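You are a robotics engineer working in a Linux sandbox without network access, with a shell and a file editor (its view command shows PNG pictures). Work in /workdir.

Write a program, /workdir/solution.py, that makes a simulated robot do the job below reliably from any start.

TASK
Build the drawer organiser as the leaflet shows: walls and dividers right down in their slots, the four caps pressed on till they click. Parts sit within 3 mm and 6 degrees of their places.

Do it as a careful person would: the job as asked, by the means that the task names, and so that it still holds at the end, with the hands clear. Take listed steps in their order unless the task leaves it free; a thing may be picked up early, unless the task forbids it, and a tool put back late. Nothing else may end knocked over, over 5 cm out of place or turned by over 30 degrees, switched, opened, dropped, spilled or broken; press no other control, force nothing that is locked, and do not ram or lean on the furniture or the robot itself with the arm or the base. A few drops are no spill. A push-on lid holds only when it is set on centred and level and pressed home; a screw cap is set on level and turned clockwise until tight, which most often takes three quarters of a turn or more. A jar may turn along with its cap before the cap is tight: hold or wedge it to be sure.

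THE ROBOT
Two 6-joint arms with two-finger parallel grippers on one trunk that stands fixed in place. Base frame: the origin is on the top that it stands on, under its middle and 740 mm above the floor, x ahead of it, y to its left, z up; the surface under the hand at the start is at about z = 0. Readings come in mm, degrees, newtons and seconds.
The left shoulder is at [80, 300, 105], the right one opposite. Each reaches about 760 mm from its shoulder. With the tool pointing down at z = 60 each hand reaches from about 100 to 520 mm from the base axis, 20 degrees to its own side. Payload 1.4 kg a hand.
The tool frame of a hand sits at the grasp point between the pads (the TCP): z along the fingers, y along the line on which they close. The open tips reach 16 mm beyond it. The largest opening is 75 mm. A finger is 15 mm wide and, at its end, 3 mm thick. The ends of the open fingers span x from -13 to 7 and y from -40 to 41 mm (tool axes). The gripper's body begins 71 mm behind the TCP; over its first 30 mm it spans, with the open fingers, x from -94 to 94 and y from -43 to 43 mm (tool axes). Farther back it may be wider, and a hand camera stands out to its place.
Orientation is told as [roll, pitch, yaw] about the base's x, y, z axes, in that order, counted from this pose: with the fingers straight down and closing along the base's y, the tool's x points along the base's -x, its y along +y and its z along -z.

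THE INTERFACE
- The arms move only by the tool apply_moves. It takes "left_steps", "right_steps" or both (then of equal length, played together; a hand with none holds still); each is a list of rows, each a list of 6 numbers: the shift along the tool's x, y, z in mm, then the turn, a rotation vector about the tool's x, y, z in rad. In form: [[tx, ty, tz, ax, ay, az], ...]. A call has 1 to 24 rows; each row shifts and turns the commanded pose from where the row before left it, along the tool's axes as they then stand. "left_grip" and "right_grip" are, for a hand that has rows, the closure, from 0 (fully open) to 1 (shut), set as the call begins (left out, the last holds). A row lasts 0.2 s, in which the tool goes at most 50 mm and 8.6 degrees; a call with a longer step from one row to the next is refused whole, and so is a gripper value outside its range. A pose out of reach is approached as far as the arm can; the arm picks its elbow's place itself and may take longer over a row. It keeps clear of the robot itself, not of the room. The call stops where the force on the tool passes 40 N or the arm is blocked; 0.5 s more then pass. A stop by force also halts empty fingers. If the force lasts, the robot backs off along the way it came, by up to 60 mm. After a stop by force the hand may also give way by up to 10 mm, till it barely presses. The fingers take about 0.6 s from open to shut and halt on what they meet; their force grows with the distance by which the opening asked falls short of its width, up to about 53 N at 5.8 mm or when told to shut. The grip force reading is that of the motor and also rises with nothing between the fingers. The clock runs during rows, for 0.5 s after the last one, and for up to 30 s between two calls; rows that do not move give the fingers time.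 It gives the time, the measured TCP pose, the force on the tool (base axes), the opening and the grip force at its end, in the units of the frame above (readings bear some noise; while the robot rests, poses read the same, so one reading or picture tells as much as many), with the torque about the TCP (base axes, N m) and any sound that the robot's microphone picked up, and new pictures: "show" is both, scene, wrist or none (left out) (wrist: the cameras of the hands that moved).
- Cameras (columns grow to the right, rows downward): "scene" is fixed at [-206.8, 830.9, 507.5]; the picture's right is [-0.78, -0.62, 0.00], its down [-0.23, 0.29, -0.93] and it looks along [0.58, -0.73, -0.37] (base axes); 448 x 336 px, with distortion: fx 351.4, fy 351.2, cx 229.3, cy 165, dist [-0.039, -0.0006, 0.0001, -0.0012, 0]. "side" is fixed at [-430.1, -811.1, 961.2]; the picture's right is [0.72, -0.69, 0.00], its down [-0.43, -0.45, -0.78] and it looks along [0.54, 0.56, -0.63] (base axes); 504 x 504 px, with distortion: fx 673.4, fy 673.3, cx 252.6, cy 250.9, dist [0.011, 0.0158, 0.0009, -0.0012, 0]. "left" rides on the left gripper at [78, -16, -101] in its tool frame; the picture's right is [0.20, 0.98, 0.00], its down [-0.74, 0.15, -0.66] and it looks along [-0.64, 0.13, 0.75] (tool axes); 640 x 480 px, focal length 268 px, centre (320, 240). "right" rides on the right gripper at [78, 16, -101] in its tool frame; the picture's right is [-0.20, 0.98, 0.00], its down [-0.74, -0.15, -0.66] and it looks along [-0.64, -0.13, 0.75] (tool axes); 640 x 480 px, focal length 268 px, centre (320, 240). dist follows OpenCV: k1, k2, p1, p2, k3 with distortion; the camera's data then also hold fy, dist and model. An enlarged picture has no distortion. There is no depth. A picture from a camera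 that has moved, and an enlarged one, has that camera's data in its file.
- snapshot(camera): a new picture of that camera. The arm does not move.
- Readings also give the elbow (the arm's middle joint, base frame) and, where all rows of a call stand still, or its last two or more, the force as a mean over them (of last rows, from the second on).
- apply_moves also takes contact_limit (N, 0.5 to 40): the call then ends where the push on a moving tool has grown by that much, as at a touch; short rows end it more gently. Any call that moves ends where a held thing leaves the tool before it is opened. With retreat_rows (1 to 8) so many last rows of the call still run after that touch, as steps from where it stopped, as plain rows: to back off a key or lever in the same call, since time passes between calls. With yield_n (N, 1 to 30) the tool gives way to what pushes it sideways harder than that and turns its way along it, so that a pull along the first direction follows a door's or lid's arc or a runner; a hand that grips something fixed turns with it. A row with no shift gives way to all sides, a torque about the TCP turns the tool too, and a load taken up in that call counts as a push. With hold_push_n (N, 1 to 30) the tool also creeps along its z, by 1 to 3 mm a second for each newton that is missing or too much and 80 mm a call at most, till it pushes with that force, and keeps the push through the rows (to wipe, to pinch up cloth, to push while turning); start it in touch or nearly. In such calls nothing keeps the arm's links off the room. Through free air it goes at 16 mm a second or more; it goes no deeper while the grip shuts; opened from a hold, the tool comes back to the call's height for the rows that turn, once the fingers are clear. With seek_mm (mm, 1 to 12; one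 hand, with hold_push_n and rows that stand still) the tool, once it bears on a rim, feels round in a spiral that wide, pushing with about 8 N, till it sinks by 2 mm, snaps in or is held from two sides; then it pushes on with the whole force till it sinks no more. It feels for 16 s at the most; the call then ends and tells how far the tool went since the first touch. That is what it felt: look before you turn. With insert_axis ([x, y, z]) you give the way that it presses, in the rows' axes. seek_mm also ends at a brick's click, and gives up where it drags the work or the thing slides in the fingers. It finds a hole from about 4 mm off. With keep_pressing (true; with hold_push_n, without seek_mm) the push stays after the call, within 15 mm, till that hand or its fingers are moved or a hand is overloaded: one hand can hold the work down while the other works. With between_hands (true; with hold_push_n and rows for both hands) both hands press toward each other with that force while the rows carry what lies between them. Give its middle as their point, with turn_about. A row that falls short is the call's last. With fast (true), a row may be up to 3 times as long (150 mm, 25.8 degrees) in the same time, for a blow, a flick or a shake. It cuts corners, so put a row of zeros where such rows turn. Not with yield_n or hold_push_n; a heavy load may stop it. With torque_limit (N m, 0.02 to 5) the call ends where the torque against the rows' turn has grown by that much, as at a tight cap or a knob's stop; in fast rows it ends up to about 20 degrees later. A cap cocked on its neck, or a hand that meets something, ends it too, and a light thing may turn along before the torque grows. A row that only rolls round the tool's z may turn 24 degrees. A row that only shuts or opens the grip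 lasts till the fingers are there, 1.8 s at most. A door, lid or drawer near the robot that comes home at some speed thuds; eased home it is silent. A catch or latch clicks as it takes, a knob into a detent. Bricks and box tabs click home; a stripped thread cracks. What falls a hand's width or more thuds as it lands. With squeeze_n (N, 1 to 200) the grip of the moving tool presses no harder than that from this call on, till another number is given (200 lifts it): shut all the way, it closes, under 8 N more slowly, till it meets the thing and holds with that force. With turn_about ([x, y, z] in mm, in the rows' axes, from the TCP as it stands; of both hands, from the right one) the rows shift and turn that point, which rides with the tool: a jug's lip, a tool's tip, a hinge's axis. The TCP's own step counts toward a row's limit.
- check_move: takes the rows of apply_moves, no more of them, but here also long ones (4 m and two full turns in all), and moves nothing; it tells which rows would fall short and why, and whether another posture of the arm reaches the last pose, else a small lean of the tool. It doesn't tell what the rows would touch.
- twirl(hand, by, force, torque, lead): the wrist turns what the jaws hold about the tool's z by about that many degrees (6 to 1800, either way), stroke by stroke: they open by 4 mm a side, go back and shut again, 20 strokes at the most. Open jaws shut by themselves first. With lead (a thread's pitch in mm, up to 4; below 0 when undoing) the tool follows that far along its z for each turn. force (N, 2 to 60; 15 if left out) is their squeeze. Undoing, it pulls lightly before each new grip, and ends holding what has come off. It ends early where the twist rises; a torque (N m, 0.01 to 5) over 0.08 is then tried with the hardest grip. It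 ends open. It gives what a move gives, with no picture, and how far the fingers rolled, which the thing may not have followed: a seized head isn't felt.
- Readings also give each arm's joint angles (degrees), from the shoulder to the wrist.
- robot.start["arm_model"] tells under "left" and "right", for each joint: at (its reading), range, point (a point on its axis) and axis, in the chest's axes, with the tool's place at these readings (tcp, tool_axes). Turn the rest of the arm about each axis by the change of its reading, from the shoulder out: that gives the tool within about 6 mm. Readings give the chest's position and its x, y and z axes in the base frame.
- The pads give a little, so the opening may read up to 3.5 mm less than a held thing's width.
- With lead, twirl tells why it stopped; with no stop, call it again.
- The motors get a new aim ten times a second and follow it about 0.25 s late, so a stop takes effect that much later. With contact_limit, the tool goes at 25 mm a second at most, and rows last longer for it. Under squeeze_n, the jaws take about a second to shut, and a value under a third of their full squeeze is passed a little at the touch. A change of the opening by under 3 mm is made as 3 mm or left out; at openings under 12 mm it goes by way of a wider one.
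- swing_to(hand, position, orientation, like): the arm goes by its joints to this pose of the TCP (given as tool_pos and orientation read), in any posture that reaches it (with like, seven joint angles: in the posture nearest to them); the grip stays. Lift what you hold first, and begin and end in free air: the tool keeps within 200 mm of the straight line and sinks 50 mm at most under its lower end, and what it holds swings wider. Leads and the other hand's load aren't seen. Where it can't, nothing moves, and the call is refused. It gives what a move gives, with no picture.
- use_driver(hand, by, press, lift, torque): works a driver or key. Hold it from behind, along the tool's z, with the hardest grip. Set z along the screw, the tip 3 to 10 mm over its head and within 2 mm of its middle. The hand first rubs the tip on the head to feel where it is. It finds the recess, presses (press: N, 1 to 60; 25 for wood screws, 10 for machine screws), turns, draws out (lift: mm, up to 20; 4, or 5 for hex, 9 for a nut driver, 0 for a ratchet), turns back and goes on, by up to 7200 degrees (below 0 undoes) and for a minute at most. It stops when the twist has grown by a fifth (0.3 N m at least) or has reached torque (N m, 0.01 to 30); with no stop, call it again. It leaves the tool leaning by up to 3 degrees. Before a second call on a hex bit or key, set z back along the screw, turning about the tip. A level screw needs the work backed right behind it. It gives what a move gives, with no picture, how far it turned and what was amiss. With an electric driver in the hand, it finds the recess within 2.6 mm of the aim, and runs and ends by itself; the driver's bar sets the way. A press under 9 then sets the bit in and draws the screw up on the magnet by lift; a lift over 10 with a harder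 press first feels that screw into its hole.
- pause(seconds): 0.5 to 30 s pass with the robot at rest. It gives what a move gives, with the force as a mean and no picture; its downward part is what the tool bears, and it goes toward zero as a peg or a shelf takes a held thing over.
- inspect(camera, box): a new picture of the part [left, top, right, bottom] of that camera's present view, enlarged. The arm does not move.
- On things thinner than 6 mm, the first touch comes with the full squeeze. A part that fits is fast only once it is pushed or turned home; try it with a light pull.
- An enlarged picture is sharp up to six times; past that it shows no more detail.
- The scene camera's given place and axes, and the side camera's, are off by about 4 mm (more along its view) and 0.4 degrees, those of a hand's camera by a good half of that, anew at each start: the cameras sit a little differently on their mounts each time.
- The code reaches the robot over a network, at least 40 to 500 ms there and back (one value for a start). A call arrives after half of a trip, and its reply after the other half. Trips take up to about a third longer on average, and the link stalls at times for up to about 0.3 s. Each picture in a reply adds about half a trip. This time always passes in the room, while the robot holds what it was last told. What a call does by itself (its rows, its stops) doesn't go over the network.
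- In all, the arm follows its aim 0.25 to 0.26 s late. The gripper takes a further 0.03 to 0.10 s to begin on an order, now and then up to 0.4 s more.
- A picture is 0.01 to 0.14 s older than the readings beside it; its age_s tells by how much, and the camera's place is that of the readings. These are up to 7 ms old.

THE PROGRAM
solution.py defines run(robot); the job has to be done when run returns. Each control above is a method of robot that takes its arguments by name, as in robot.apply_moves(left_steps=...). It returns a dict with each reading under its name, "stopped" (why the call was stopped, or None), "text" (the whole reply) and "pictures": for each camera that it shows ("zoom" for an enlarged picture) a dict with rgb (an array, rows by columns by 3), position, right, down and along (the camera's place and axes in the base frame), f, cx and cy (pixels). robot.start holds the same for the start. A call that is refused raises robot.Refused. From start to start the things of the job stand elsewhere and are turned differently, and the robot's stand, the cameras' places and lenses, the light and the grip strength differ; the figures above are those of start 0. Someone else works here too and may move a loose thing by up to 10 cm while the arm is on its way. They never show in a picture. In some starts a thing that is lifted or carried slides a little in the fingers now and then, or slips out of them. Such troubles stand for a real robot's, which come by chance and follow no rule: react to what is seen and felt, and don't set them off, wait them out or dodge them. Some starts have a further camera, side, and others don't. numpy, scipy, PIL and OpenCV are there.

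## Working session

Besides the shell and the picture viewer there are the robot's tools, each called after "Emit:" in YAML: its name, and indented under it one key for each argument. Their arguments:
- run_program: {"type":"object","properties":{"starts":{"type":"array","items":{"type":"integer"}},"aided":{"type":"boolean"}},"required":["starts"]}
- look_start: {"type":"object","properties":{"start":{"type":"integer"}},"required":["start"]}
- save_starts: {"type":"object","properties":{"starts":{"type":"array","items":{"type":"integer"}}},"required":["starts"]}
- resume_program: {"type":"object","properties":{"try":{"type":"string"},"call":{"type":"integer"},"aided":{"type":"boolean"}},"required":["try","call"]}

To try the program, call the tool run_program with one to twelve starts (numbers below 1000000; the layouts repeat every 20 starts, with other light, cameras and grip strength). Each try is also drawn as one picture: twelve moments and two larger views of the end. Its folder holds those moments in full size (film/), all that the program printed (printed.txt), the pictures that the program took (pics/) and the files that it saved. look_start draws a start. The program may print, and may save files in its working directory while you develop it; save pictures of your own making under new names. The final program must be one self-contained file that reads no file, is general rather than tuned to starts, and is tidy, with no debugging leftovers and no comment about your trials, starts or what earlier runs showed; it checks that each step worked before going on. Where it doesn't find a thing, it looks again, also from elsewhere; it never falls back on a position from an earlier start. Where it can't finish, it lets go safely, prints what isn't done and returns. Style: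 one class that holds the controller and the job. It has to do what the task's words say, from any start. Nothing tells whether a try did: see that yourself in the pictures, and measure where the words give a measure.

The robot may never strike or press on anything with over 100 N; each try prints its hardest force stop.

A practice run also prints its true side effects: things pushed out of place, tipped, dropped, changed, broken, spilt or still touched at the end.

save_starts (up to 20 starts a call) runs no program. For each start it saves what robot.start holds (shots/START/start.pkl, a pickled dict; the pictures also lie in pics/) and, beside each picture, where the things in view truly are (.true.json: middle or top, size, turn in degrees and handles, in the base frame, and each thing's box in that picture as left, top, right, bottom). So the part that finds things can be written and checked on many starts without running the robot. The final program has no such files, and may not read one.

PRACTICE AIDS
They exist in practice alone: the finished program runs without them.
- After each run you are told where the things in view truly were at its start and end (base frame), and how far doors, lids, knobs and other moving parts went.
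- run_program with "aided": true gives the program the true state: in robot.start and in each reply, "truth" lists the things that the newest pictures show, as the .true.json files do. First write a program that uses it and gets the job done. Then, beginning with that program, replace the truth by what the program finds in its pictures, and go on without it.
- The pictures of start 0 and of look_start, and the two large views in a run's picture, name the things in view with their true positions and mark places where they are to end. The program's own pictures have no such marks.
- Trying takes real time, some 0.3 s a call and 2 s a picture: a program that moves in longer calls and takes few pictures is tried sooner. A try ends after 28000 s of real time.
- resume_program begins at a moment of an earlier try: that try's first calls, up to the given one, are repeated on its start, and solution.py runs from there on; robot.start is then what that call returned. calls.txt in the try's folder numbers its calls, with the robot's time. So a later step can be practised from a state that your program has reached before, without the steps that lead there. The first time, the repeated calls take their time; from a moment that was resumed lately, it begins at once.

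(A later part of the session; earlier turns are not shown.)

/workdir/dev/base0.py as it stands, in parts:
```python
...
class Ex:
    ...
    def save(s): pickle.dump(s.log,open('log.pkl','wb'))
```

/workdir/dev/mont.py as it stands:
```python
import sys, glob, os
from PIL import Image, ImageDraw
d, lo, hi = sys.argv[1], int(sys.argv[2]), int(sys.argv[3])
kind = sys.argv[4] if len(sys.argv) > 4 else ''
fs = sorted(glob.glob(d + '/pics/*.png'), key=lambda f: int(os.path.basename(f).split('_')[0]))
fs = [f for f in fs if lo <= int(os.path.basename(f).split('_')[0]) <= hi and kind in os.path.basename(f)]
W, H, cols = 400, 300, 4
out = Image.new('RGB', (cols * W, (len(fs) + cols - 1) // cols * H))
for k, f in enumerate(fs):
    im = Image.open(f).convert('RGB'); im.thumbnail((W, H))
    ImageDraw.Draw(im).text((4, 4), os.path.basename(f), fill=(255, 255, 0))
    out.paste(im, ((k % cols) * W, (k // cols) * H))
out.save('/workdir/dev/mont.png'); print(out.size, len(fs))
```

```bash
cd /workdir/dev && python3 mont.py ../runs/052_start363 686 802; cat src/i_insert.py src/h_plan.py
```

```text
(1600, 1500) 20

    # -----------------------------------------------------------------------------------------
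    # Putting a held part in its place

    def feet(self, hand, place):
        """How far the held part's feet are from their seats, in the place's axes."""
        part = self.arms[hand].part
        now = inverse(self.bottom() @ place) @ self.tool(hand) @ part.hold
        return carry(now, FEET[part.kind]) - FEET[part.kind]

    def enter(self, hand, place, height, aside):
        """Tries once to get past the mouth at this height; walls lean in with one edge first."""
        part = self.arms[hand].part
        mouth = self.bottom() @ place @ shift(*aside, height)
        feet, back = carry(part.hold, FEET[part.kind]), inverse(part.hold)
        leaning = "wall" in part.kind and height == MOUTHS[part.kind][0]
        if leaning:
            def at(side, degrees, ahead, z):
                return (mouth @ shift(0, side * (3 + ahead), z) @ turn("x", -side * degrees)
                        @ shift(y=-3 * side) @ back)

            side = max((1, -1), key=lambda side: self.leeway(hand, at(side, LEAN, 0, 0)))
            over = at(side, LEAN, -2.5, 4)
            stages = [(at(side, LEAN, -2.5, -5), 0, 4), (at(side, LEAN, 3, -6), 0, 4),
                      (at(side, 0, 3, -7), 0, 5), (at(side, 0, 0, -12), 0, 3)]
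        else:
            over = shift(z=3.5) @ mouth @ back
            stages = [(shift(z=-2) @ mouth @ back, 0, 3), (shift(z=-10) @ mouth @ back, 0, 3)]
        if not self.line(hand, shift(z=1) @ over, pace=6):
            return False
        self.settle(hand, over, feet, 1 if leaning else .6)
        say("over", self.feet(hand, place))
        if norm(self.miss(hand, over, feet)[:, :2]).max() > 6:
            return False
        self.press(hand, stages, feet.mean(0))
        say("in", self.robot.n, self.feet(hand, place))
        return self.feet(hand, place)[:, 2].max() < height - (3.8 if part.kind in SMALL else 6.5)

    def lower(self, hand, place, goal):
        """Lowers the part in its slot step by step; returns whether it got down to this height."""
        part = self.arms[hand].part
        seat, point = self.bottom() @ place, carry(part.hold, FEET[part.kind]).mean(0)
        lowest, stuck = np.inf, 0
        while stuck < 2:
            feet = self.feet(hand, place)
            say("lower", self.robot.n, feet, stuck)
            if feet[:, 2].max() < goal + 3.5:
                return True
            if np.abs(feet[:, :2]).max() > 6 or np.ptp(feet[:, 2]) > 7:
                return False
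            height = feet[:, 2].mean()
            stuck, lowest = (0, height) if height < lowest - 4.5 else (stuck + 1, lowest)
            step = seat @ shift(z=max(height - 11, goal or -4))
            if not self.press(hand, [(step @ inverse(part.hold), 0, 4)], point):
                return False
        return False

    def insert(self, hand, place, attempt):
        """Takes the held part through each mouth down to its seat; returns whether it is there."""
        mouths = MOUTHS[self.arms[hand].part.kind]
        for height, below in zip(mouths, (*mouths[1:], None)):
            for aside in np.roll(DITHER, -3 * attempt, 0)[:3 if height < mouths[0] else 2]:
                if self.enter(hand, place, height, aside):
                    break
            else:
                return False
            if not self.lower(hand, place, below + 6 if below else 0):
                return False
        return True

    # -----------------------------------------------------------------------------------------
    # Planning the grips

    def leeway(self, hand, tools):
        """By how many degrees the joints keep within their ranges at these tool poses, both as they
        read and as they stand: an arm reaches out by as much as its offsets draw the tool in."""
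        arm, tools = self.arms[hand], inverse(self.foot(hand)) @ tools
        offsets = self.state[arm.slots][OFFSET]
        read, true = links(hand, [arm.home, arm.home + offsets])[-1][:, :3, 3]
        joints = np.array([solve_joints(hand, T @ tools) for T in (EYE, shift(*read - true))]) - offsets
        return np.minimum(np.minimum(joints - JOINT_LOW, JOINT_HIGH - joints).min((0, -1)),
                          unfolded(hand, tools) / 3)

    def dread(self, hand, tools):
        """What these tool poses cost for being like those that the hand failed to get to."""
        return sum(2 * np.exp(-(norm(tools[:, :3, 3] - T[:3, 3]) / 90) ** 2
                              - (angle_between(tools, T) / 25) ** 2) for T in self.arms[hand].setbacks[-20:])

    def effort(self, hand, kind, poses, grasps, room, rise, care=1.0):
        """What each grasp costs with the part in each pose, from which it is to rise that far.
        Grasps without room to come, grip and go cost infinitely much."""
        tools = (poses[:, None] @ grasps).reshape(-1, 4, 4)
        width = np.tile(widths(kind, grasps), len(poses))
        index = np.flatnonzero(tools[:, 2, 2] < .1)
        tools, width = tools[index], width[index]
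        leeway, gap = np.full((2, len(index)), 40.0)
        for step in (EYE, shift(z=rise), pose(position=STAND_OFF * way_out(tools))):
            keep = leeway > 6 * care
            leeway[keep] = np.minimum(leeway[keep], self.leeway(hand, (step @ tools)[keep]))
        for size, (back, spare) in product(np.unique(width), ((0, 0), (0, 10), (10, 10), (22, 10), (38, 10))):
            keep = (leeway > 6 * care) & (gap > 1.8 * care) & (width == size)
            away = pose(position=back * way_out(tools[keep])) @ tools[keep]
            spheres = hand_spheres(hand, size + spare)
            gap[keep] = np.minimum(gap[keep], clearance(room, away, spheres, enough=12))
        tilt = np.degrees(np.arccos(np.clip(-tools[:, 2, 2], -1, 1)))
        cost = np.full(len(poses) * len(grasps), np.inf)
        cost[index] = (np.where((leeway > 6 * care) & (gap > 1.8 * care), self.dread(hand, tools), np.inf)
                       + (tilt / 45) ** 2 + 6 / np.maximum(leeway, 1) + 3 / np.maximum(gap, .5))
        return cost.reshape(len(poses), len(grasps))

    def seat_effort(self, hand, kind, place, grasps, room, care=1.0):
        """The same for putting the part in, each way round that it fits."""
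        seats = self.bottom() @ place @ ALIKE[kind] @ shift(z=4 * (kind == "cap"))
        return 1.5 * self.effort(hand, kind, seats, grasps, room, MOUTHS[kind][0] + 14, care)

    def resting_poses(self, kind, room, count=70):
        """Poses in which the part can stand free on the table or on the bare bottom."""
        draw = self.random.uniform
        poses = np.vstack([shift(draw(170, 560, 600), draw(-330, 330, 600)),
                           self.bottom() @ shift(draw(-95, 95, 60), draw(-60, 60, 60), 12)])
        poses = self.random.permutation(poses @ turn("z", draw(-180, 180, len(poses))))
        ends = FEET[kind][:, 0]
        space = np.array([(x, 0, 28, 25) for x in np.linspace(ends[0], ends[-1], 7)])
        return poses[clearance(room, poses, space, False) > 2][:count] @ shift(z=-FEET[kind][0, 2])

    def plan(self, part, place, care=1.0):
        """The cheapest way to get a part to its place: a hand, its grasp, and that hand's next move."""
        kind, room, grasps = part.kind, self.room(part), GRASPS[part.kind]
        holder = [hand for hand, arm in self.arms.items() if arm.part is part]
        if holder:
            starts, care = [(holder[0], inverse(part.hold)[None], np.zeros(1))], .3
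        else:
            starts = []
            for hand in SIDE:
                cost = self.effort(hand, kind, part.pose[None], grasps.poses, room, STAND_OFF, care)[0]
                cost += grasps.cost + self.random.uniform(0, 2, len(cost)) * part.failures
                if np.isfinite(cost).any():
                    starts.append((hand, grasps.poses[np.isfinite(cost)], cost[np.isfinite(cost)]))
        plans = [Record(cost=np.inf, move=None)]

        def offer(move, hand, holds, costs, goals):
            goal, hold = np.unravel_index(costs.argmin(), costs.shape)
            plans.append(Record(cost=costs[goal, hold], move=move, hand=hand, grasp=holds[hold],
                                goal=goals[goal]))

        def cheapest():
            return min(plans, key=lambda plan: plan.cost)

        for hand, holds, costs in starts:
            offer("put", hand, holds, costs + self.seat_effort(hand, kind, place, holds, room, care)
                  + 3 * part.failures * bool(holder), place @ ALIKE[kind])
        if not starts or cheapest().cost < SET_DOWN + (2 if holder else 5):
            return cheapest()
        remain = {hand: grasps.cost + self.seat_effort(hand, kind, place, grasps.poses, room).min(0)
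                  for hand in SIDE}
        rests = self.resting_poses(kind, room)
        if kind in SMALL and len(rests):
            at_rest = {hand: self.effort(hand, kind, rests, grasps.poses, room, STAND_OFF) for hand in SIDE}
            onward = SET_DOWN + np.min([(at_rest[hand] + np.minimum(remain[hand], DETOUR)).min(1)
                                        for hand in SIDE], 0)[:, None]
            for hand, holds, costs in starts:
                offer("set down", hand, holds,
                      costs + self.effort(hand, kind, rests, holds, room, 25, care) + onward, rests)
            remain = {hand: np.minimum(remain[hand], grasps.cost + (at_rest[hand] + onward).min(0))
                      for hand in SIDE}
        if cheapest().cost > HANDOVER + (3 if holder else 6):
            plans += [self.plan_handover(kind, *start, remain[OTHER[start[0]]], room) for start in starts]
        if not np.isfinite(cheapest().cost) and np.isfinite(list(remain.values())).any():
            # No one handover will do: pass it over for a good grip, to be passed back.
            good = np.flatnonzero(grasps.cost < 1)
            for hand, holds, costs in starts:
                onward = np.full(len(grasps.cost), np.inf)
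                onward[good] = DETOUR
                for last in shortlist(remain[hand]):
                    back = passing_costs(kind, OTHER[hand], grasps.poses[good], grasps.poses[last])
                    onward[good] = np.minimum(onward[good], back + remain[hand][last])
                plans.append(self.plan_handover(kind, hand, holds, costs, grasps.cost + onward, room))
        return cheapest()

    def plan_handover(self, kind, giver, holds, costs, remain, room):
        """The cheapest way to pass the part to the other hand, for each grasp of which remain is left."""
        taker, grasps, best = OTHER[giver], GRASPS[kind].poses, Record(cost=np.inf, move=None)
        first, second = (index.ravel() for index in np.meshgrid(
            shortlist(costs), np.flatnonzero(np.isfinite(remain))))
        across = inverse(holds[first]) @ grasps[second]
        pair_cost = costs[first] + passing_costs(kind, giver, holds[first], grasps[second]) + remain[second]
        pairs = np.flatnonzero(np.isfinite(pair_cost))
        if not len(pairs):
            return best
        tools = pose(Rotation.random(9000, random_state=self.random).as_matrix(),
                     self.random.uniform((240, -130, 120), (470, 130, 260), (9000, 3)))
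        tools, ease = self.in_the_air(giver, tools, room)
        for pair in pairs[np.argsort(pair_cost[pairs] + self.random.uniform(0, 1, len(pairs)))[:60]]:
            if pair_cost[pair] < best.cost:
                takers, cost = self.in_the_air(taker, tools @ across[pair], room, ease)
                part = carry(takers @ inverse(grasps[second[pair]]), SHAPES[kind].points[::4])
                cost = np.where(part[..., 2].min(1) > CLUTTER + 20, cost + pair_cost[pair], np.inf)
                if len(cost) and cost.min() < best.cost:
                    best = Record(cost=cost.min(), move="hand over", hand=giver, grasp=holds[first[pair]],
                                  goal=takers[cost.argmin()] @ inverse(grasps[second[pair]]),
                                  next_grasp=grasps[second[pair]])
        return best

    def in_the_air(self, hand, tools, room, cost=0):
        """Those tool poses that suit a handover, and cost with theirs added."""
        back = tools @ shift(z=-STAND_OFF)
        leeway = np.minimum(self.leeway(hand, tools), self.leeway(hand, back))
        keep, spheres = leeway > 8, hand_spheres(hand, 40)
        keep[keep] = clearance(make_room([]), tools[keep], spheres, enough=200) > CLUTTER + 15
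        keep[keep] = clearance(room, back[keep], spheres) > 20
        cost = (cost + 12 / np.maximum(leeway, 1) + tools[:, 2, 3] / 500)[keep]
        return tools[keep], cost + self.dread(hand, tools[keep])
```

View /workdir/dev/mont.png

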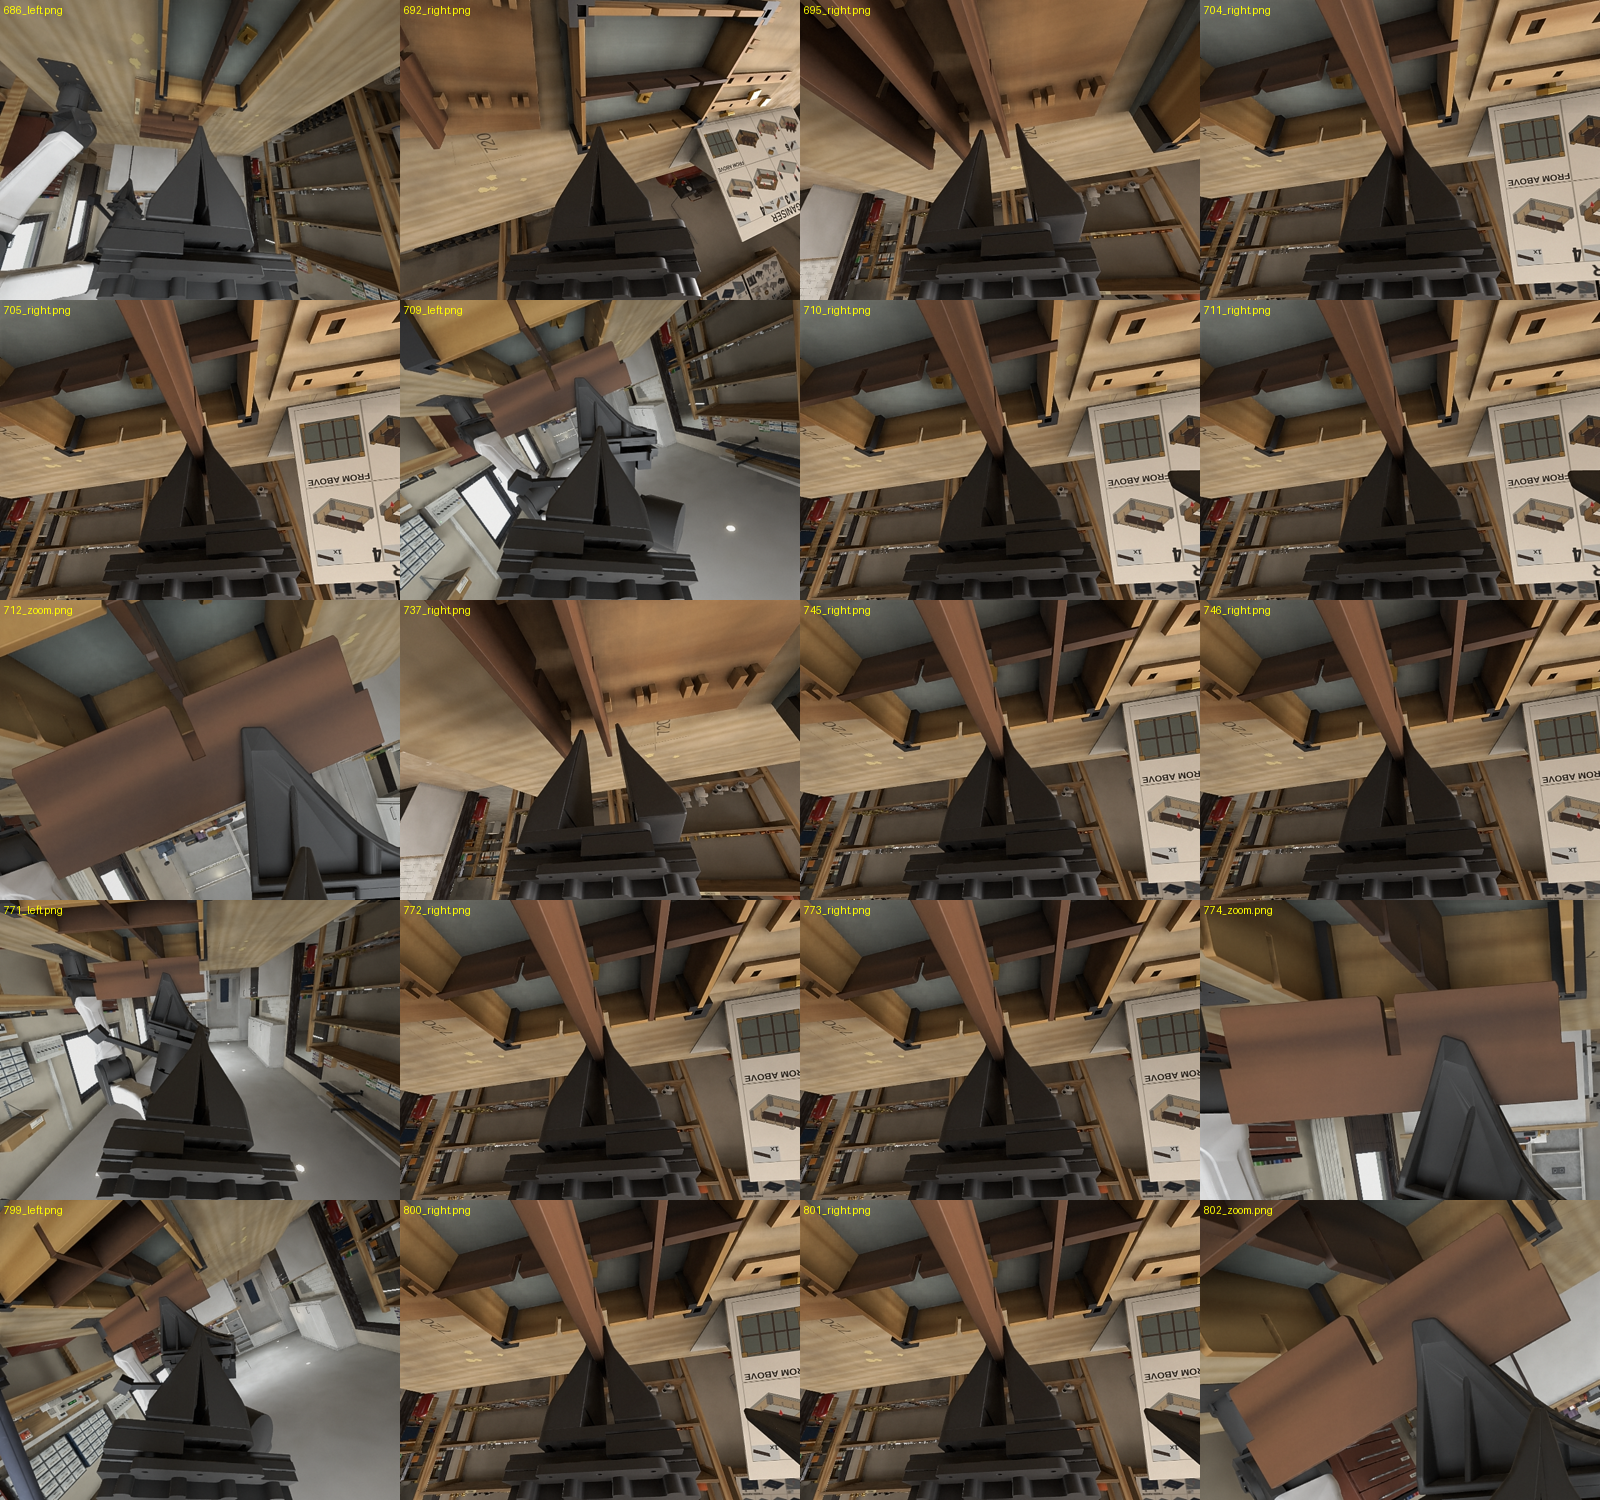

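```bash
cd /workdir/dev && ls ../runs/052_start363/pics/*.png | xargs -n1 basename | sort -n | sed 's/.png//' | head -96 | tr '\n' ' '; cat > mont2.py <<'E'
import sys, glob, os
from PIL import Image, ImageDraw
d = sys.argv[1]
ids = [int(x) for x in sys.argv[2:]]
fs = [f for i in ids for f in glob.glob(d + '/pics/*.png') if int(os.path.basename(f).split('_')[0]) == i]
W, H, cols = 400, 300, 4
out = Image.new('RGB', (cols * W, (len(fs) + cols - 1) // cols * H))
for k, f in enumerate(fs):
    im = Image.open(f).convert('RGB'); im.thumbnail((W, H))
    ImageDraw.Draw(im).text((4, 4), os.path.basename(f), fill=(255, 255, 0))
    out.paste(im, ((k % cols) * W, (k // cols) * H))
out.save('/workdir/dev/mont.png'); print(out.size, len(fs))
E
python3 mont.py ../runs/052_start363 0 110
```

```text
000_left 000_right 000_scene 000_side 009_left 013_left 017_left 021_left 024_left 030_left 035_left 040_left 044_left 049_left 054_left 058_left 066_right 069_right 073_right 077_right 080_right 085_right 090_right 095_right 100_right 105_right 109_right 117_left 120_left 125_left 128_left 132_left 139_right 142_right 147_right 150_right 153_right 159_zoom 163_zoom 167_zoom 171_zoom 174_zoom 177_zoom 180_zoom 184_zoom 187_zoom 190_zoom 194_zoom 198_zoom 201_zoom 206_zoom 209_zoom 213_zoom 217_zoom 220_zoom 223_zoom 226_zoom 230_zoom 233_zoom 236_zoom 241_zoom 244_zoom 247_zoom 251_zoom 255_zoom 258_zoom 262_zoom 265_zoom 268_zoom 272_zoom 275_zoom 291_left 297_right 304_zoom 321_right 322_left 323_zoom 324_zoom 340_zoom 349_zoom 350_zoom 367_zoom 385_left 386_right 387_zoom 388_zoom 404_zoom 415_right 416_left 417_zoom 418_zoom 434_zoom 447_right 448_left 449_zoom 450_zoom (1600, 2100) 27
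```

View /workdir/dev/mont.png

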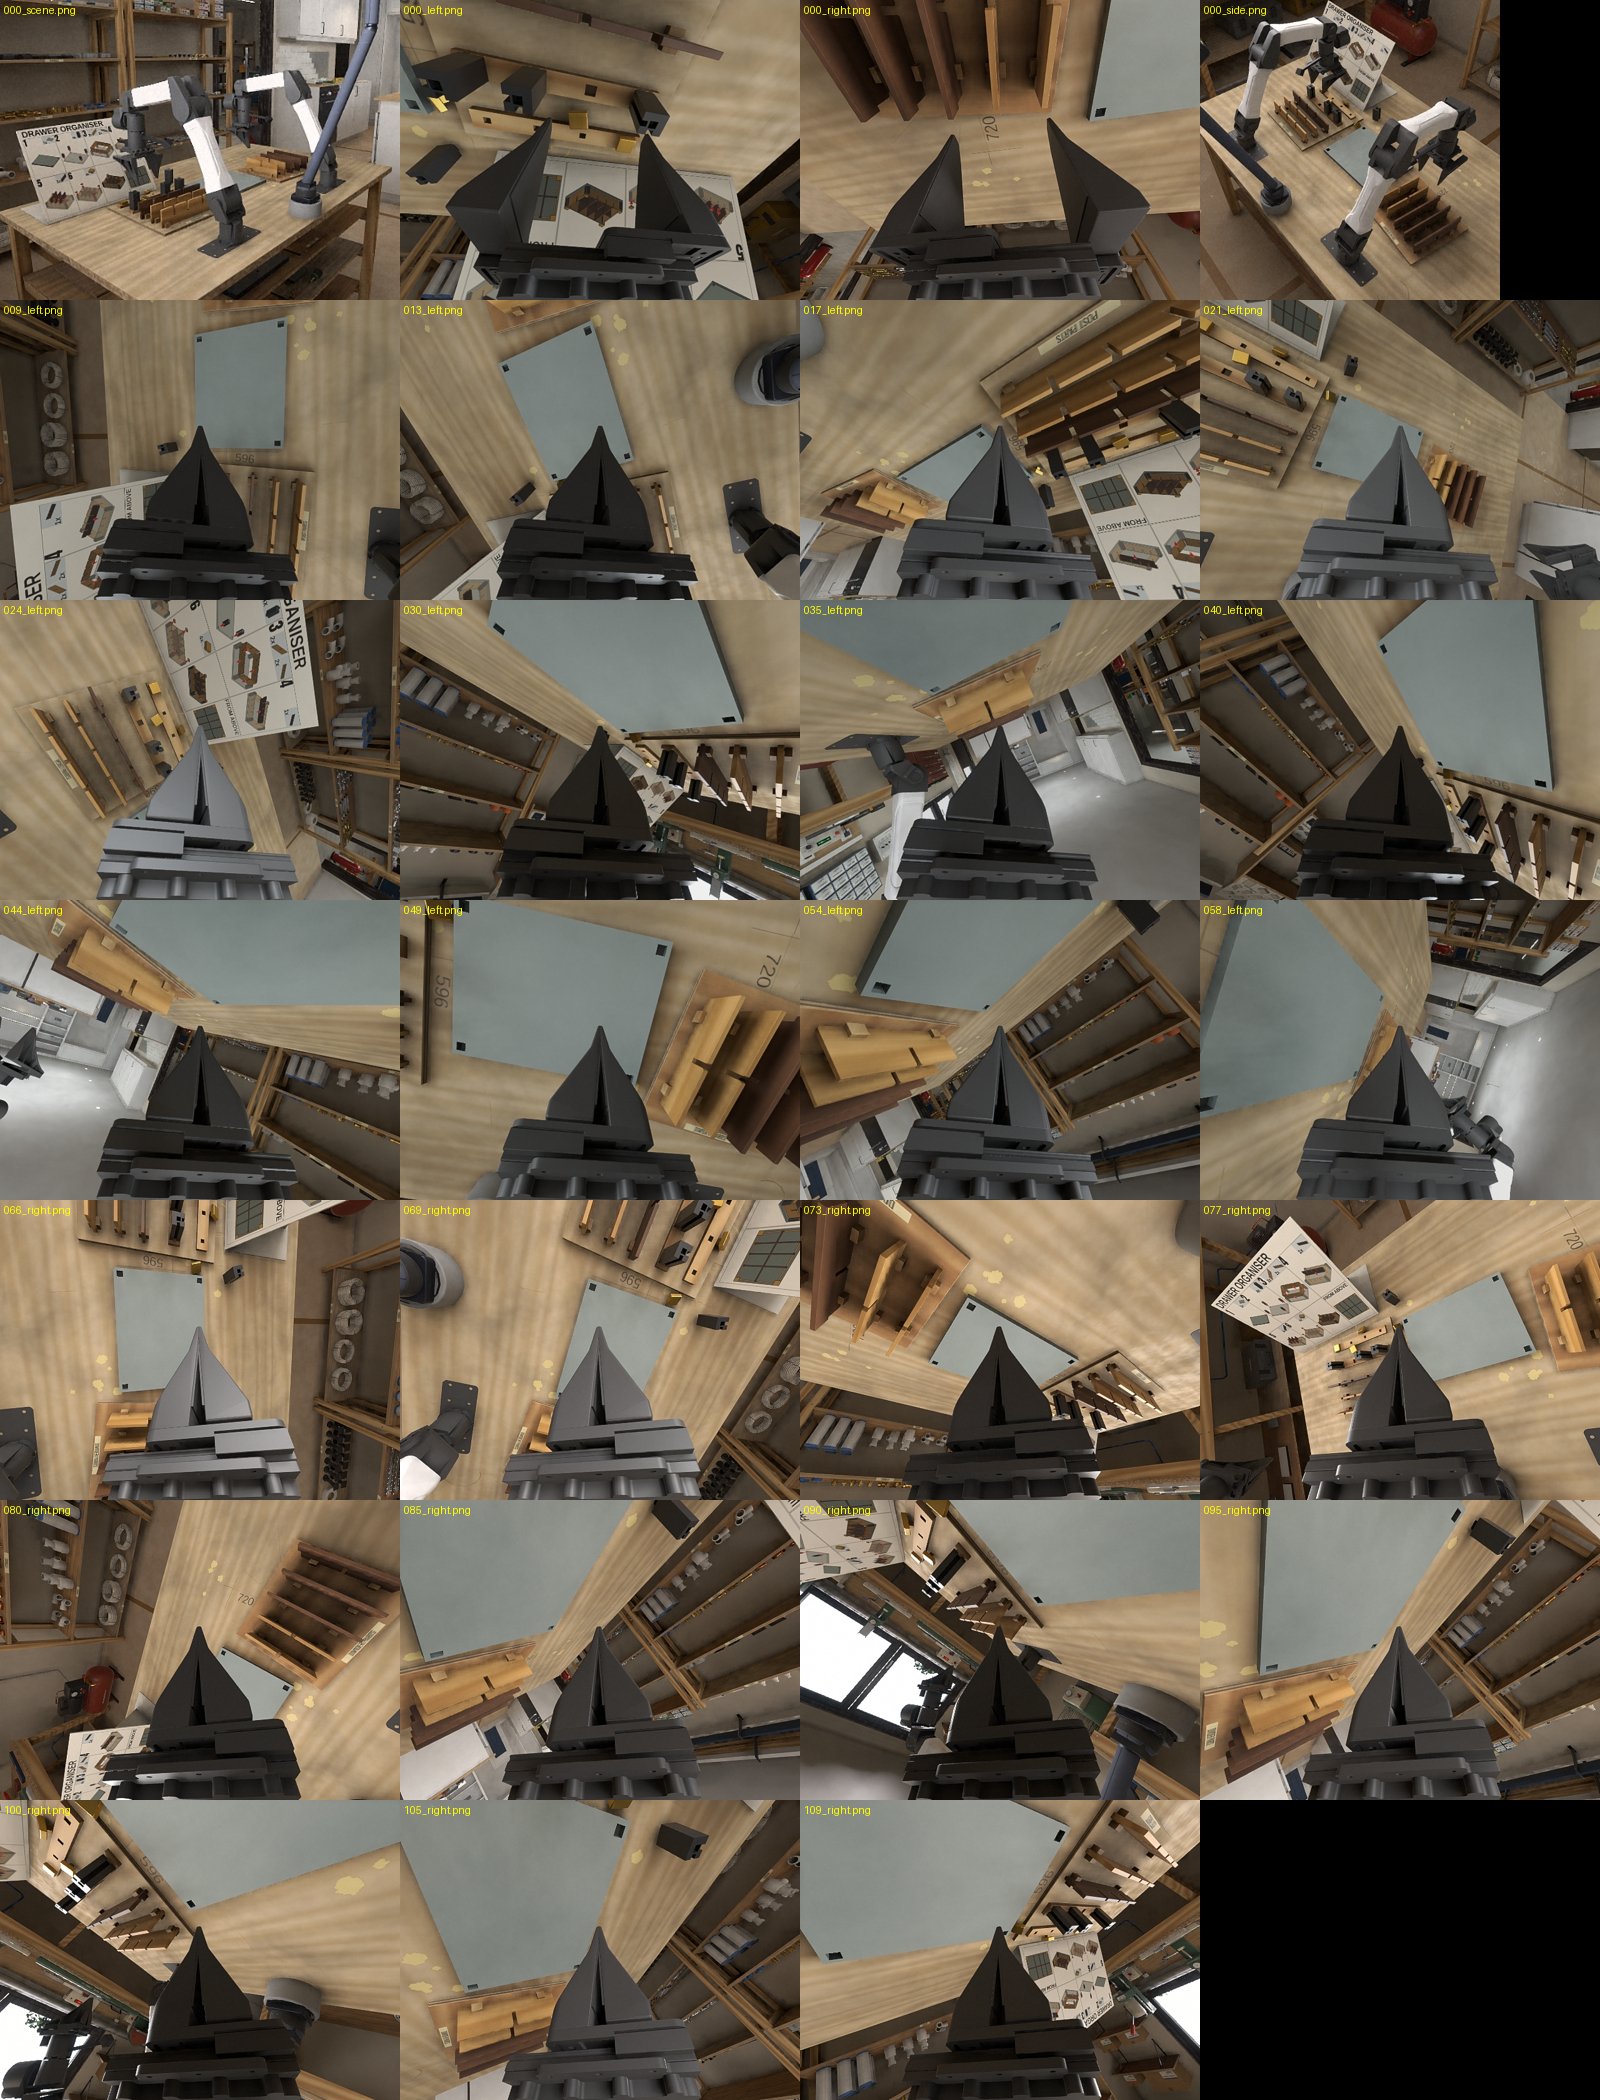

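```bash
cd /workdir/dev && python3 mont2.py ../runs/052_start363 268 272 275 291 297 304 321 322 340 385 386 471
```

```text
(1600, 900) 12
```

View /workdir/dev/mont.png

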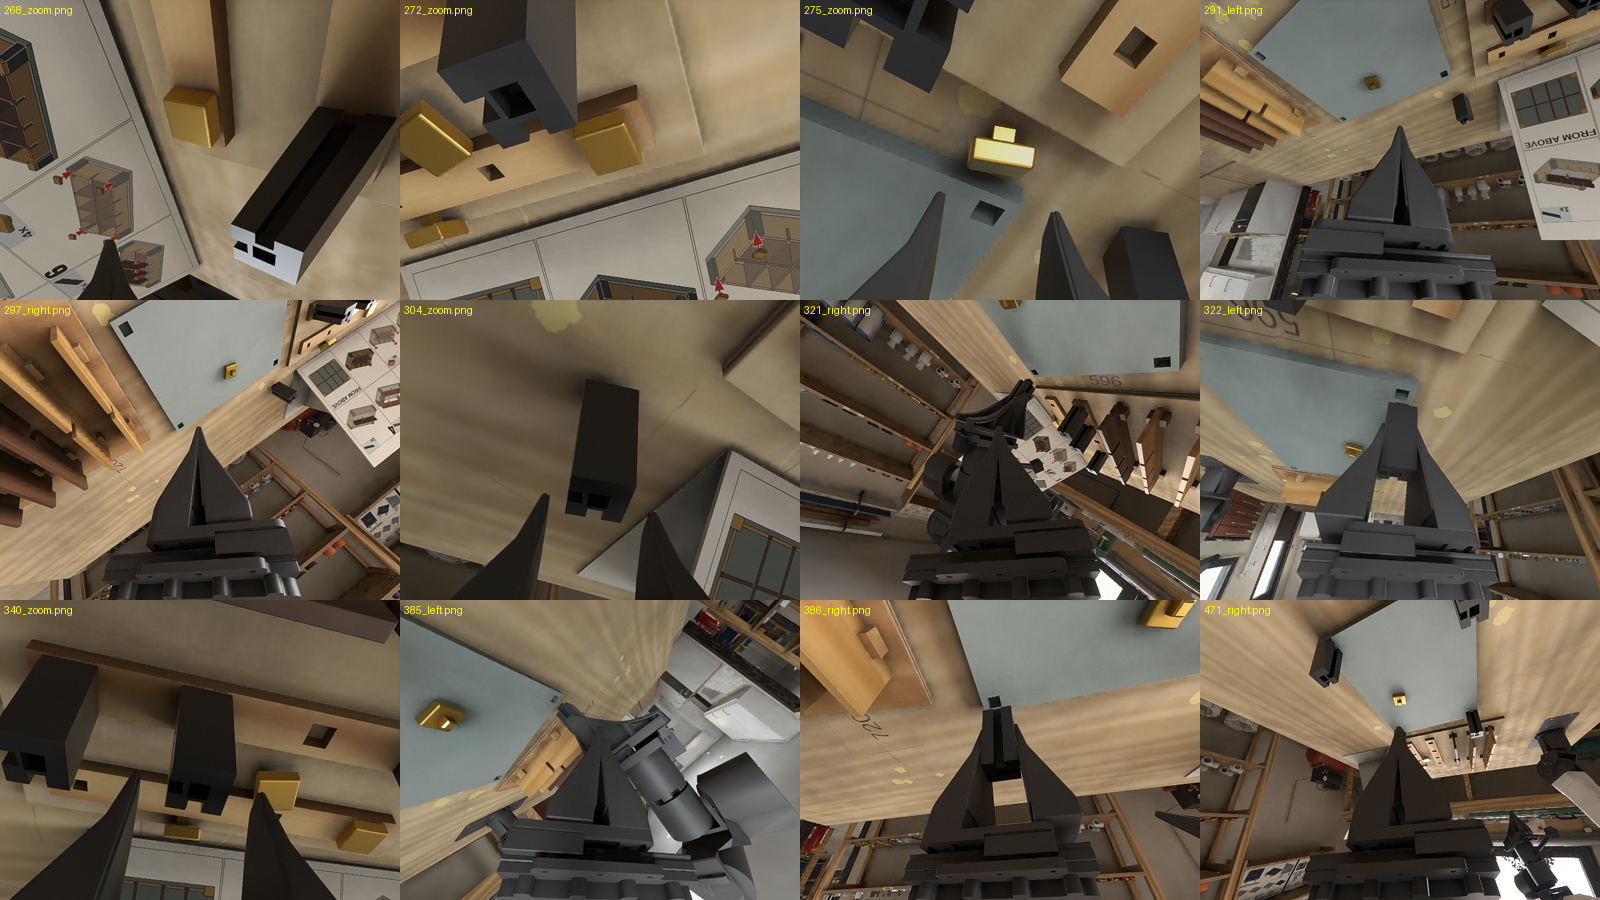

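```bash
cd /workdir/runs/052_start363; sed -n 228,256p calls.txt | tr '\n' ';'; echo; cd /workdir/dev; cat src/c_z_find.py; grep -n "SITE\|PATIENCE\|MOST_MOVES\|CLUTTER =" src/*.py
```

```text
228 487.4 s check_move;229 491.9 s apply_moves;230 492.2 s inspect;231 492.8 s check_move;232 497.9 s apply_moves;233 498.3 s inspect;234 500.6 s check_move;235 504.7 s apply_moves;236 505.0 s inspect;237 506.8 s apply_moves;238 508.3 s apply_moves;239 509.4 s apply_moves;240 510.6 s apply_moves;241 511.6 s apply_moves;242 512.6 s apply_moves;243 513.7 s apply_moves;244 515.9 s apply_moves;245 518.2 s apply_moves;246 519.0 s check_move;247 522.7 s apply_moves;248 524.7 s apply_moves;249 525.2 s check_move;250 528.1 s apply_moves;251 528.4 s snapshot;252 529.1 s check_move;253 534.7 s apply_moves;254 536.2 s apply_moves;255 536.5 s check_move;256 541.2 s apply_moves;


# ---------------------------------------------------------------------------------------------
# Finding things

TABLE = np.array([(130, -620), (680, 620)])


def on_table(count, random):
    """Random upright poses all over the table."""
    return shift(*random.uniform(*TABLE, (count, 2)).T) @ turn("z", random.uniform(-180, 180, count))


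def in_batches(score, poses, *arguments):
    return np.concatenate([score(poses[i:i + 4000], *arguments) for i in range(0, len(poses), 4000)])


def panel_colour(view):
    """Where the view shows wood that is darker and warmer than the table's."""
    bright, blue, _ = np.moveaxis(chroma(view) - view.tint, 2, 0)
    return (blue < -.13) | ((bright < -.45) & (blue < .1))


def find_rack(views, rack, load, room, random):
    """The fit of a loaded rack, wherever the room is free."""
    shape = joined([(rack, EYE)] + [(SHAPES[kind], T) for kind, T in load])
    tops = shape.points[shape.points[:, 2] > 60]
    tops = tops[random.choice(len(tops), 50)] - [0, 0, 4]
    layers = [soften(view, panel_colour(view), 3) for view in views]
    poses = on_table(120000, random)
    poses = poses[clearance(room, poses, np.array([(0, 0, 30, 50)]), False) > 0]
    colour = in_batches(lambda poses: cover(views, layers, tops, poses), poses)
    poses, _ = climb(lambda poses, slack: support(views, shape, poses, slack),
                     poses[np.argsort(-colour)[:4000]], shape.middle, doubts(12, 12, 0, 0, 0, 3), 6, 24, 40)
    moves = np.array([shift(x, y) @ turn("z", yaw) for x, y, yaw in product(
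        (-30, 0, 30), (-94, -47, 0, 47, 94), (0, 180))])
    poses, _ = climb(lambda poses, slack: support(views, shape, poses, slack), poses[0] @ moves,
                     shape.middle, doubts(8, 2, 0, 0, 0, .5, poses[0]), 4, 30, 30)
    # Walls are yellower than dividers, which tells which way round the second rack stands.
    tones = [soften(view, .5 + (chroma(view) - view.tint)[..., 2], 1) for view in views]
    first, last = (cover(views, tones, np.linspace((-70, 0, 50), (70, 0, 50), 20), poses[:1] @ T)[0]
                   for _, T in (load[0], load[-1]))
    flip = turn("z", 180 * (first < last and load[0][0] == "short wall"))
    return refine(views, shape, poses[0] @ flip, doubts(2, 2, .5, .2, .2, .5))


def find_leaflet(views, random):
    """The pose of the leaflet's stand, or None."""
    def paper(view):
        bright, blue, _ = np.moveaxis(chroma(view) - view.tint, 2, 0)
        return cv2.blur(np.float32((blue > .17) & (bright > -.12)), (9, 9)) > .25

    layers = [soften(view, paper(view), 4) for view in views]
    middle = SHEET.points.mean(0)
    inside, outside = (middle + (SHEET.points[::3] - middle) * scale for scale in (.92, 1.1))

    def score(poses, _=0):
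        return cover(views, layers, inside, poses) - cover(views, layers, outside, poses)

    poses = shift(60) @ on_table(20000, random)
    poses, scores = climb(score, poses[np.argsort(-in_batches(score, poses))[:20]], middle,
                          doubts(25, 25, 0, 0, 0, 8), 0)
    if scores[0] > .1:
        return locate(views, SHEET, poses[0], doubts(15, 5, .5, .2, .2, 2, poses[0])).pose
    return None


def own_colour(view, kind):
    """Where the view shows this kind's colour."""
    if kind not in SMALL:
        return panel_colour(view)
    if kind == "cap":
        return goldness(view) > .6
    bright, blue, _ = np.moveaxis(chroma(view) - view.tint, 2, 0)
    return (bright < -.4) & (blue - .4 * bright > .36) & (blue > -.12)


def find_spots(views, kind, room):
    """Where the views agree on this kind's colour outside the room's solids; best first."""
    heights = (8, 16, 26, 38, 50) if kind == "post" else (5, 12, 18, 24)
    grid = np.float32(np.stack(np.meshgrid(*(np.arange(*ends, 5) for ends in TABLE.T), heights), -1))
    points = grid.reshape(-1, 3)
    votes, voters = np.zeros((2, len(points)))
    for view in views:
        layer = cv2.blur(np.float32(own_colour(view, kind)), (5, 5))
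        free = look_up(view, view.free, points)
        votes, voters = votes + free * look_up(view, layer, points), voters + free
    index = np.flatnonzero((votes > 1.2) & (votes > .3 * voters))
    index = index[gaps_at(room, points[index]) > 0]
    points, voters = points[index], voters[index]
    for view in views:
        voters -= hidden(room, view.pose[None, :3, 3], points) * look_up(view, view.free, points)
    share = np.minimum(votes[index], voters) / (voters + .5)
    spots = []
    while len(points) and len(spots) < 12:
        near = norm(points[:, None] - points) < 12 if len(points) < 3000 else np.eye(len(points), dtype=bool)
        best = (near @ (share ** 4)).argmax()
        if share[near[best]].max() < .5:
            break
        spots.append(np.average(points[near[best]], 0, share[near[best]] ** 4))
        keep = norm(points - spots[-1]) > (30 if kind == "post" else 20)
        points, share = points[keep], share[keep]
    return spots


def likeness(views, kind, room):
    """A score for poses of a post or cap outside the room's solids, from its edges and its colour."""
    shape, shown = OUTLINES[kind], [showing(view, kind) for view in views]
    layers = [soften(view, own_colour(view, kind), view.focal / 150) for view in views]
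    low, high = shape.solids[0]
    body = np.array(list(product(*np.linspace(low + 1.5, high - 1.5, 3).T)) + [(0, 0, -5)] * 3)
    core = np.append((low + high) / 2, 0)[None]

    def score(poses, slack):
        sunk = (np.maximum(-3 - carry(poses, body)[..., 2].min(1), 0)
                - 8 * clearance(room, poses, core, False, 0))
        return (support(shown, shape, poses, slack) / (1 + sunk / 5)
                * np.maximum(cover(views, layers, body, poses) - .3, .01))
    return score


def mean_pose(poses, middle):
    centre = carry(poses[0], middle[None])[0]
    return twist(untwist(poses @ inverse(poses[0]), centre).mean(0), centre) @ poses[0]


def decide(views, kind, poses, ways, others):
    """The best fit from these poses. Its margin tells how much more speaks for it than for the
    part lying there any of these other ways round."""
    best = max((judge(views, kind, T, others) for T in poses), key=lambda fit: fit.evidence)
    fits = sorted([best] + [judge(views, kind, best.pose @ way, others) for way in ways],
                  key=lambda fit: -fit.evidence)
    fits[0].margin = fits[0].evidence - fits[1].evidence
    return fits[0]


def ways_round(shape, yaws):
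    body = shape.solids[0].mean(0)
    return np.array([shift(*body) @ turn("x", over) @ turn("z", yaw) @ shift(*-body)
                     for over, yaw in product((0, 180), yaws)])


def find_small(views, kind, centre, others, random):
    """The fit of a post or cap that lies anyhow near centre."""
    shape, count = SHAPES[kind], 5000
    faces = np.array([EYE, turn("x", 90), turn("x", 90), turn("x", 180)])[random.integers(4, size=count)]
    turns = np.vstack([turn("z", random.uniform(0, 360, count)) @ faces
                       @ turn("z", 90 * random.integers(4, size=count)),
                       pose(Rotation.random(count, random_state=random).as_matrix())])
    middles = centre + random.normal(size=(2 * count, 3)) * (10 if kind == "post" else 4)
    poses = pose(position=middles) @ turns @ shift(*-shape.middle)
    score, ways = likeness(views, kind, make_room(others)), ways_round(shape, (0, 90, 180, 270))
    poses, _ = climb(score, poses, shape.middle, doubts(4, 4, 4, 12, 12, 12), 5, 60, 40, 3)
    poses, _ = climb(score, poses, shape.middle, doubts(2, 2, 2, 6, 6, 6), 2.5, 12, 60, 4)
    poses, _ = climb(score, (poses[:4, None] @ ways).reshape(-1, 4, 4), shape.middle,
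                     doubts(2, 2, 2, 3, 3, 3), 2, 32, 40, 5)
    fit = decide(views, kind, poses[:3], ways[1:] if kind == "post" else ways[4:5], others)
    fit.colour = score(fit.pose[None], 1e3)[0] + .3
    if kind == "cap":
        fit.pose = fit_each(views, shape, fit.pose, others).pose
    return fit


def find_panel(views, kind, guesses, others, random):
    """The fit of a panel that lies anyhow, most likely at or below one of the guessed poses."""
    shape, room, count = SHAPES[kind], make_room(others), 80000
    layers = []
    for view in views:
        layer = np.float32(panel_colour(view))
        for solid, T in ((solid, T) for other, T in others for solid in other.solids):
            corners = carry(T, corners_of(solid))
            pixels, depths = project(view, corners)
            if corners[:, 2].max() > 50 and depths.min() > 30:
                cv2.fillPoly(layer, [cv2.convexHull(np.int32(pixels))], .55)
        layers.append(soften(view, layer, view.focal / 100))
    low, high = shape.solids[0]
    face = np.array(list(product(np.linspace(low[0] + 8, high[0] - 8, 8), [0], (7, 27.5, 48))))

    def colour(poses):
        gap = clearance(room, poses, np.c_[face, np.full(len(face), 2)], False, 1)
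        sunk = np.maximum(-2 - carry(poses, face)[..., 2].min(1), 0)
        return np.maximum(cover(views, layers, face, poses) - .2, .01) / (1 + sunk / 5) / (1.3 - .3 * gap)

    def score(poses, slack):
        return support(views, shape, poses, slack) * colour(poses) ** .5

    middles = np.c_[random.uniform(*TABLE, (count, 2)), 3 + random.exponential(18, count)]
    middles[::2, :2] = middle_of(shape, guesses[0])[:2] + random.normal(size=(count // 2, 2)) * 60
    rolls = random.choice([-90, 90], count) + random.normal(size=count) * random.choice([4, 15, 60], count)
    poses = (pose(position=middles) @ turn("z", random.uniform(0, 360, count))
             @ turn("y", random.normal(size=count) * random.choice([2, 10], count))
             @ turn("x", rolls) @ shift(*-shape.middle))
    poses = poses[np.argsort(-in_batches(colour, poses))[:3000]]
    nearby = [T @ twist(random.normal(size=(400, 6)) @ doubts(15, 4, 8, 5, 3, 2).T) for T in guesses]
    poses, _ = climb(score, np.vstack([poses, guesses, *nearby]), shape.middle,
                     doubts(9, 9, 6, 5, 5, 4), 7, 40, 50, 4)
    ways = ways_round(shape, (0, 180) if len(ALIKE[kind]) == 1 else (0,))
    poses, _ = climb(score, (poses[:8, None] @ ways).reshape(-1, 4, 4), shape.middle,
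                     doubts(4, 4, 3, 2, 2, 1.5), 3, 16, 60, 6)
    fit = decide(views, kind, poses[:3], ways[1:], others)
    fit.colour = colour(fit.pose[None])[0] + .3
    return fit


def peg_evidence(view, T, others):
    """How much it speaks for a cap's pose that the peg's edges show wherever they should."""
    fit = refine([view], PEG, T, doubts(1.5, 1.5, 1.5, 4, 4, 4), others, (8, 6, 4, 3, 2))
    return min(fit.count, 80) * (min(fit.quality, .7) - .35)


def fit_each(views, shape, T, others):
    """Fits the pose to all views, and then to each, since they may disagree a little."""
    T = refine(views, shape, T, doubts(1.5, 1.5, 1.5, 2, 2, 2), others, (8, 5, 3)).pose
    fits = [refine([view], shape, T, doubts(1, 1, 1, .5, .5, .5), others, (6, 4, 2, 2)) for view in views]
    hits, count = sum(fit.quality * fit.count for fit in fits), sum(fit.count for fit in fits)
    poses = np.array([fit.pose for fit in fits if fit.count * len(fits) >= count / 4])
    return Record(pose=mean_pose(poses, shape.middle), each=fits, quality=hits / max(count, 1),
                  count=count, evidence=hits - .3 * count)


def judge(views, kind, T, others):
    fit = fit_each([showing(view, kind) for view in views], OUTLINES[kind], T, others)
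    if kind == "cap":
        fit.evidence += sum(peg_evidence(view, each.pose, others) for view, each in zip(views, fit.each))
    return fit
src/d_grasps.py:180:CLUTTER = 76
src/d_grasps.py:181:SITE = block_shape([(-135, -100, 0), (135, 100, CLUTTER)])
src/d_grasps.py:189:PATIENCE, MOST_MOVES = 24, 250
src/f_motion.py:80:        organiser = [(SITE if built else self.assembly, self.bottom())] if bottom else []
src/j_job.py:359:        site, parts = make_room([(SITE, self.bottom())]), []
src/j_job.py:529:        for _ in range(MOST_MOVES):
src/j_job.py:537:            if idle == PATIENCE:
```

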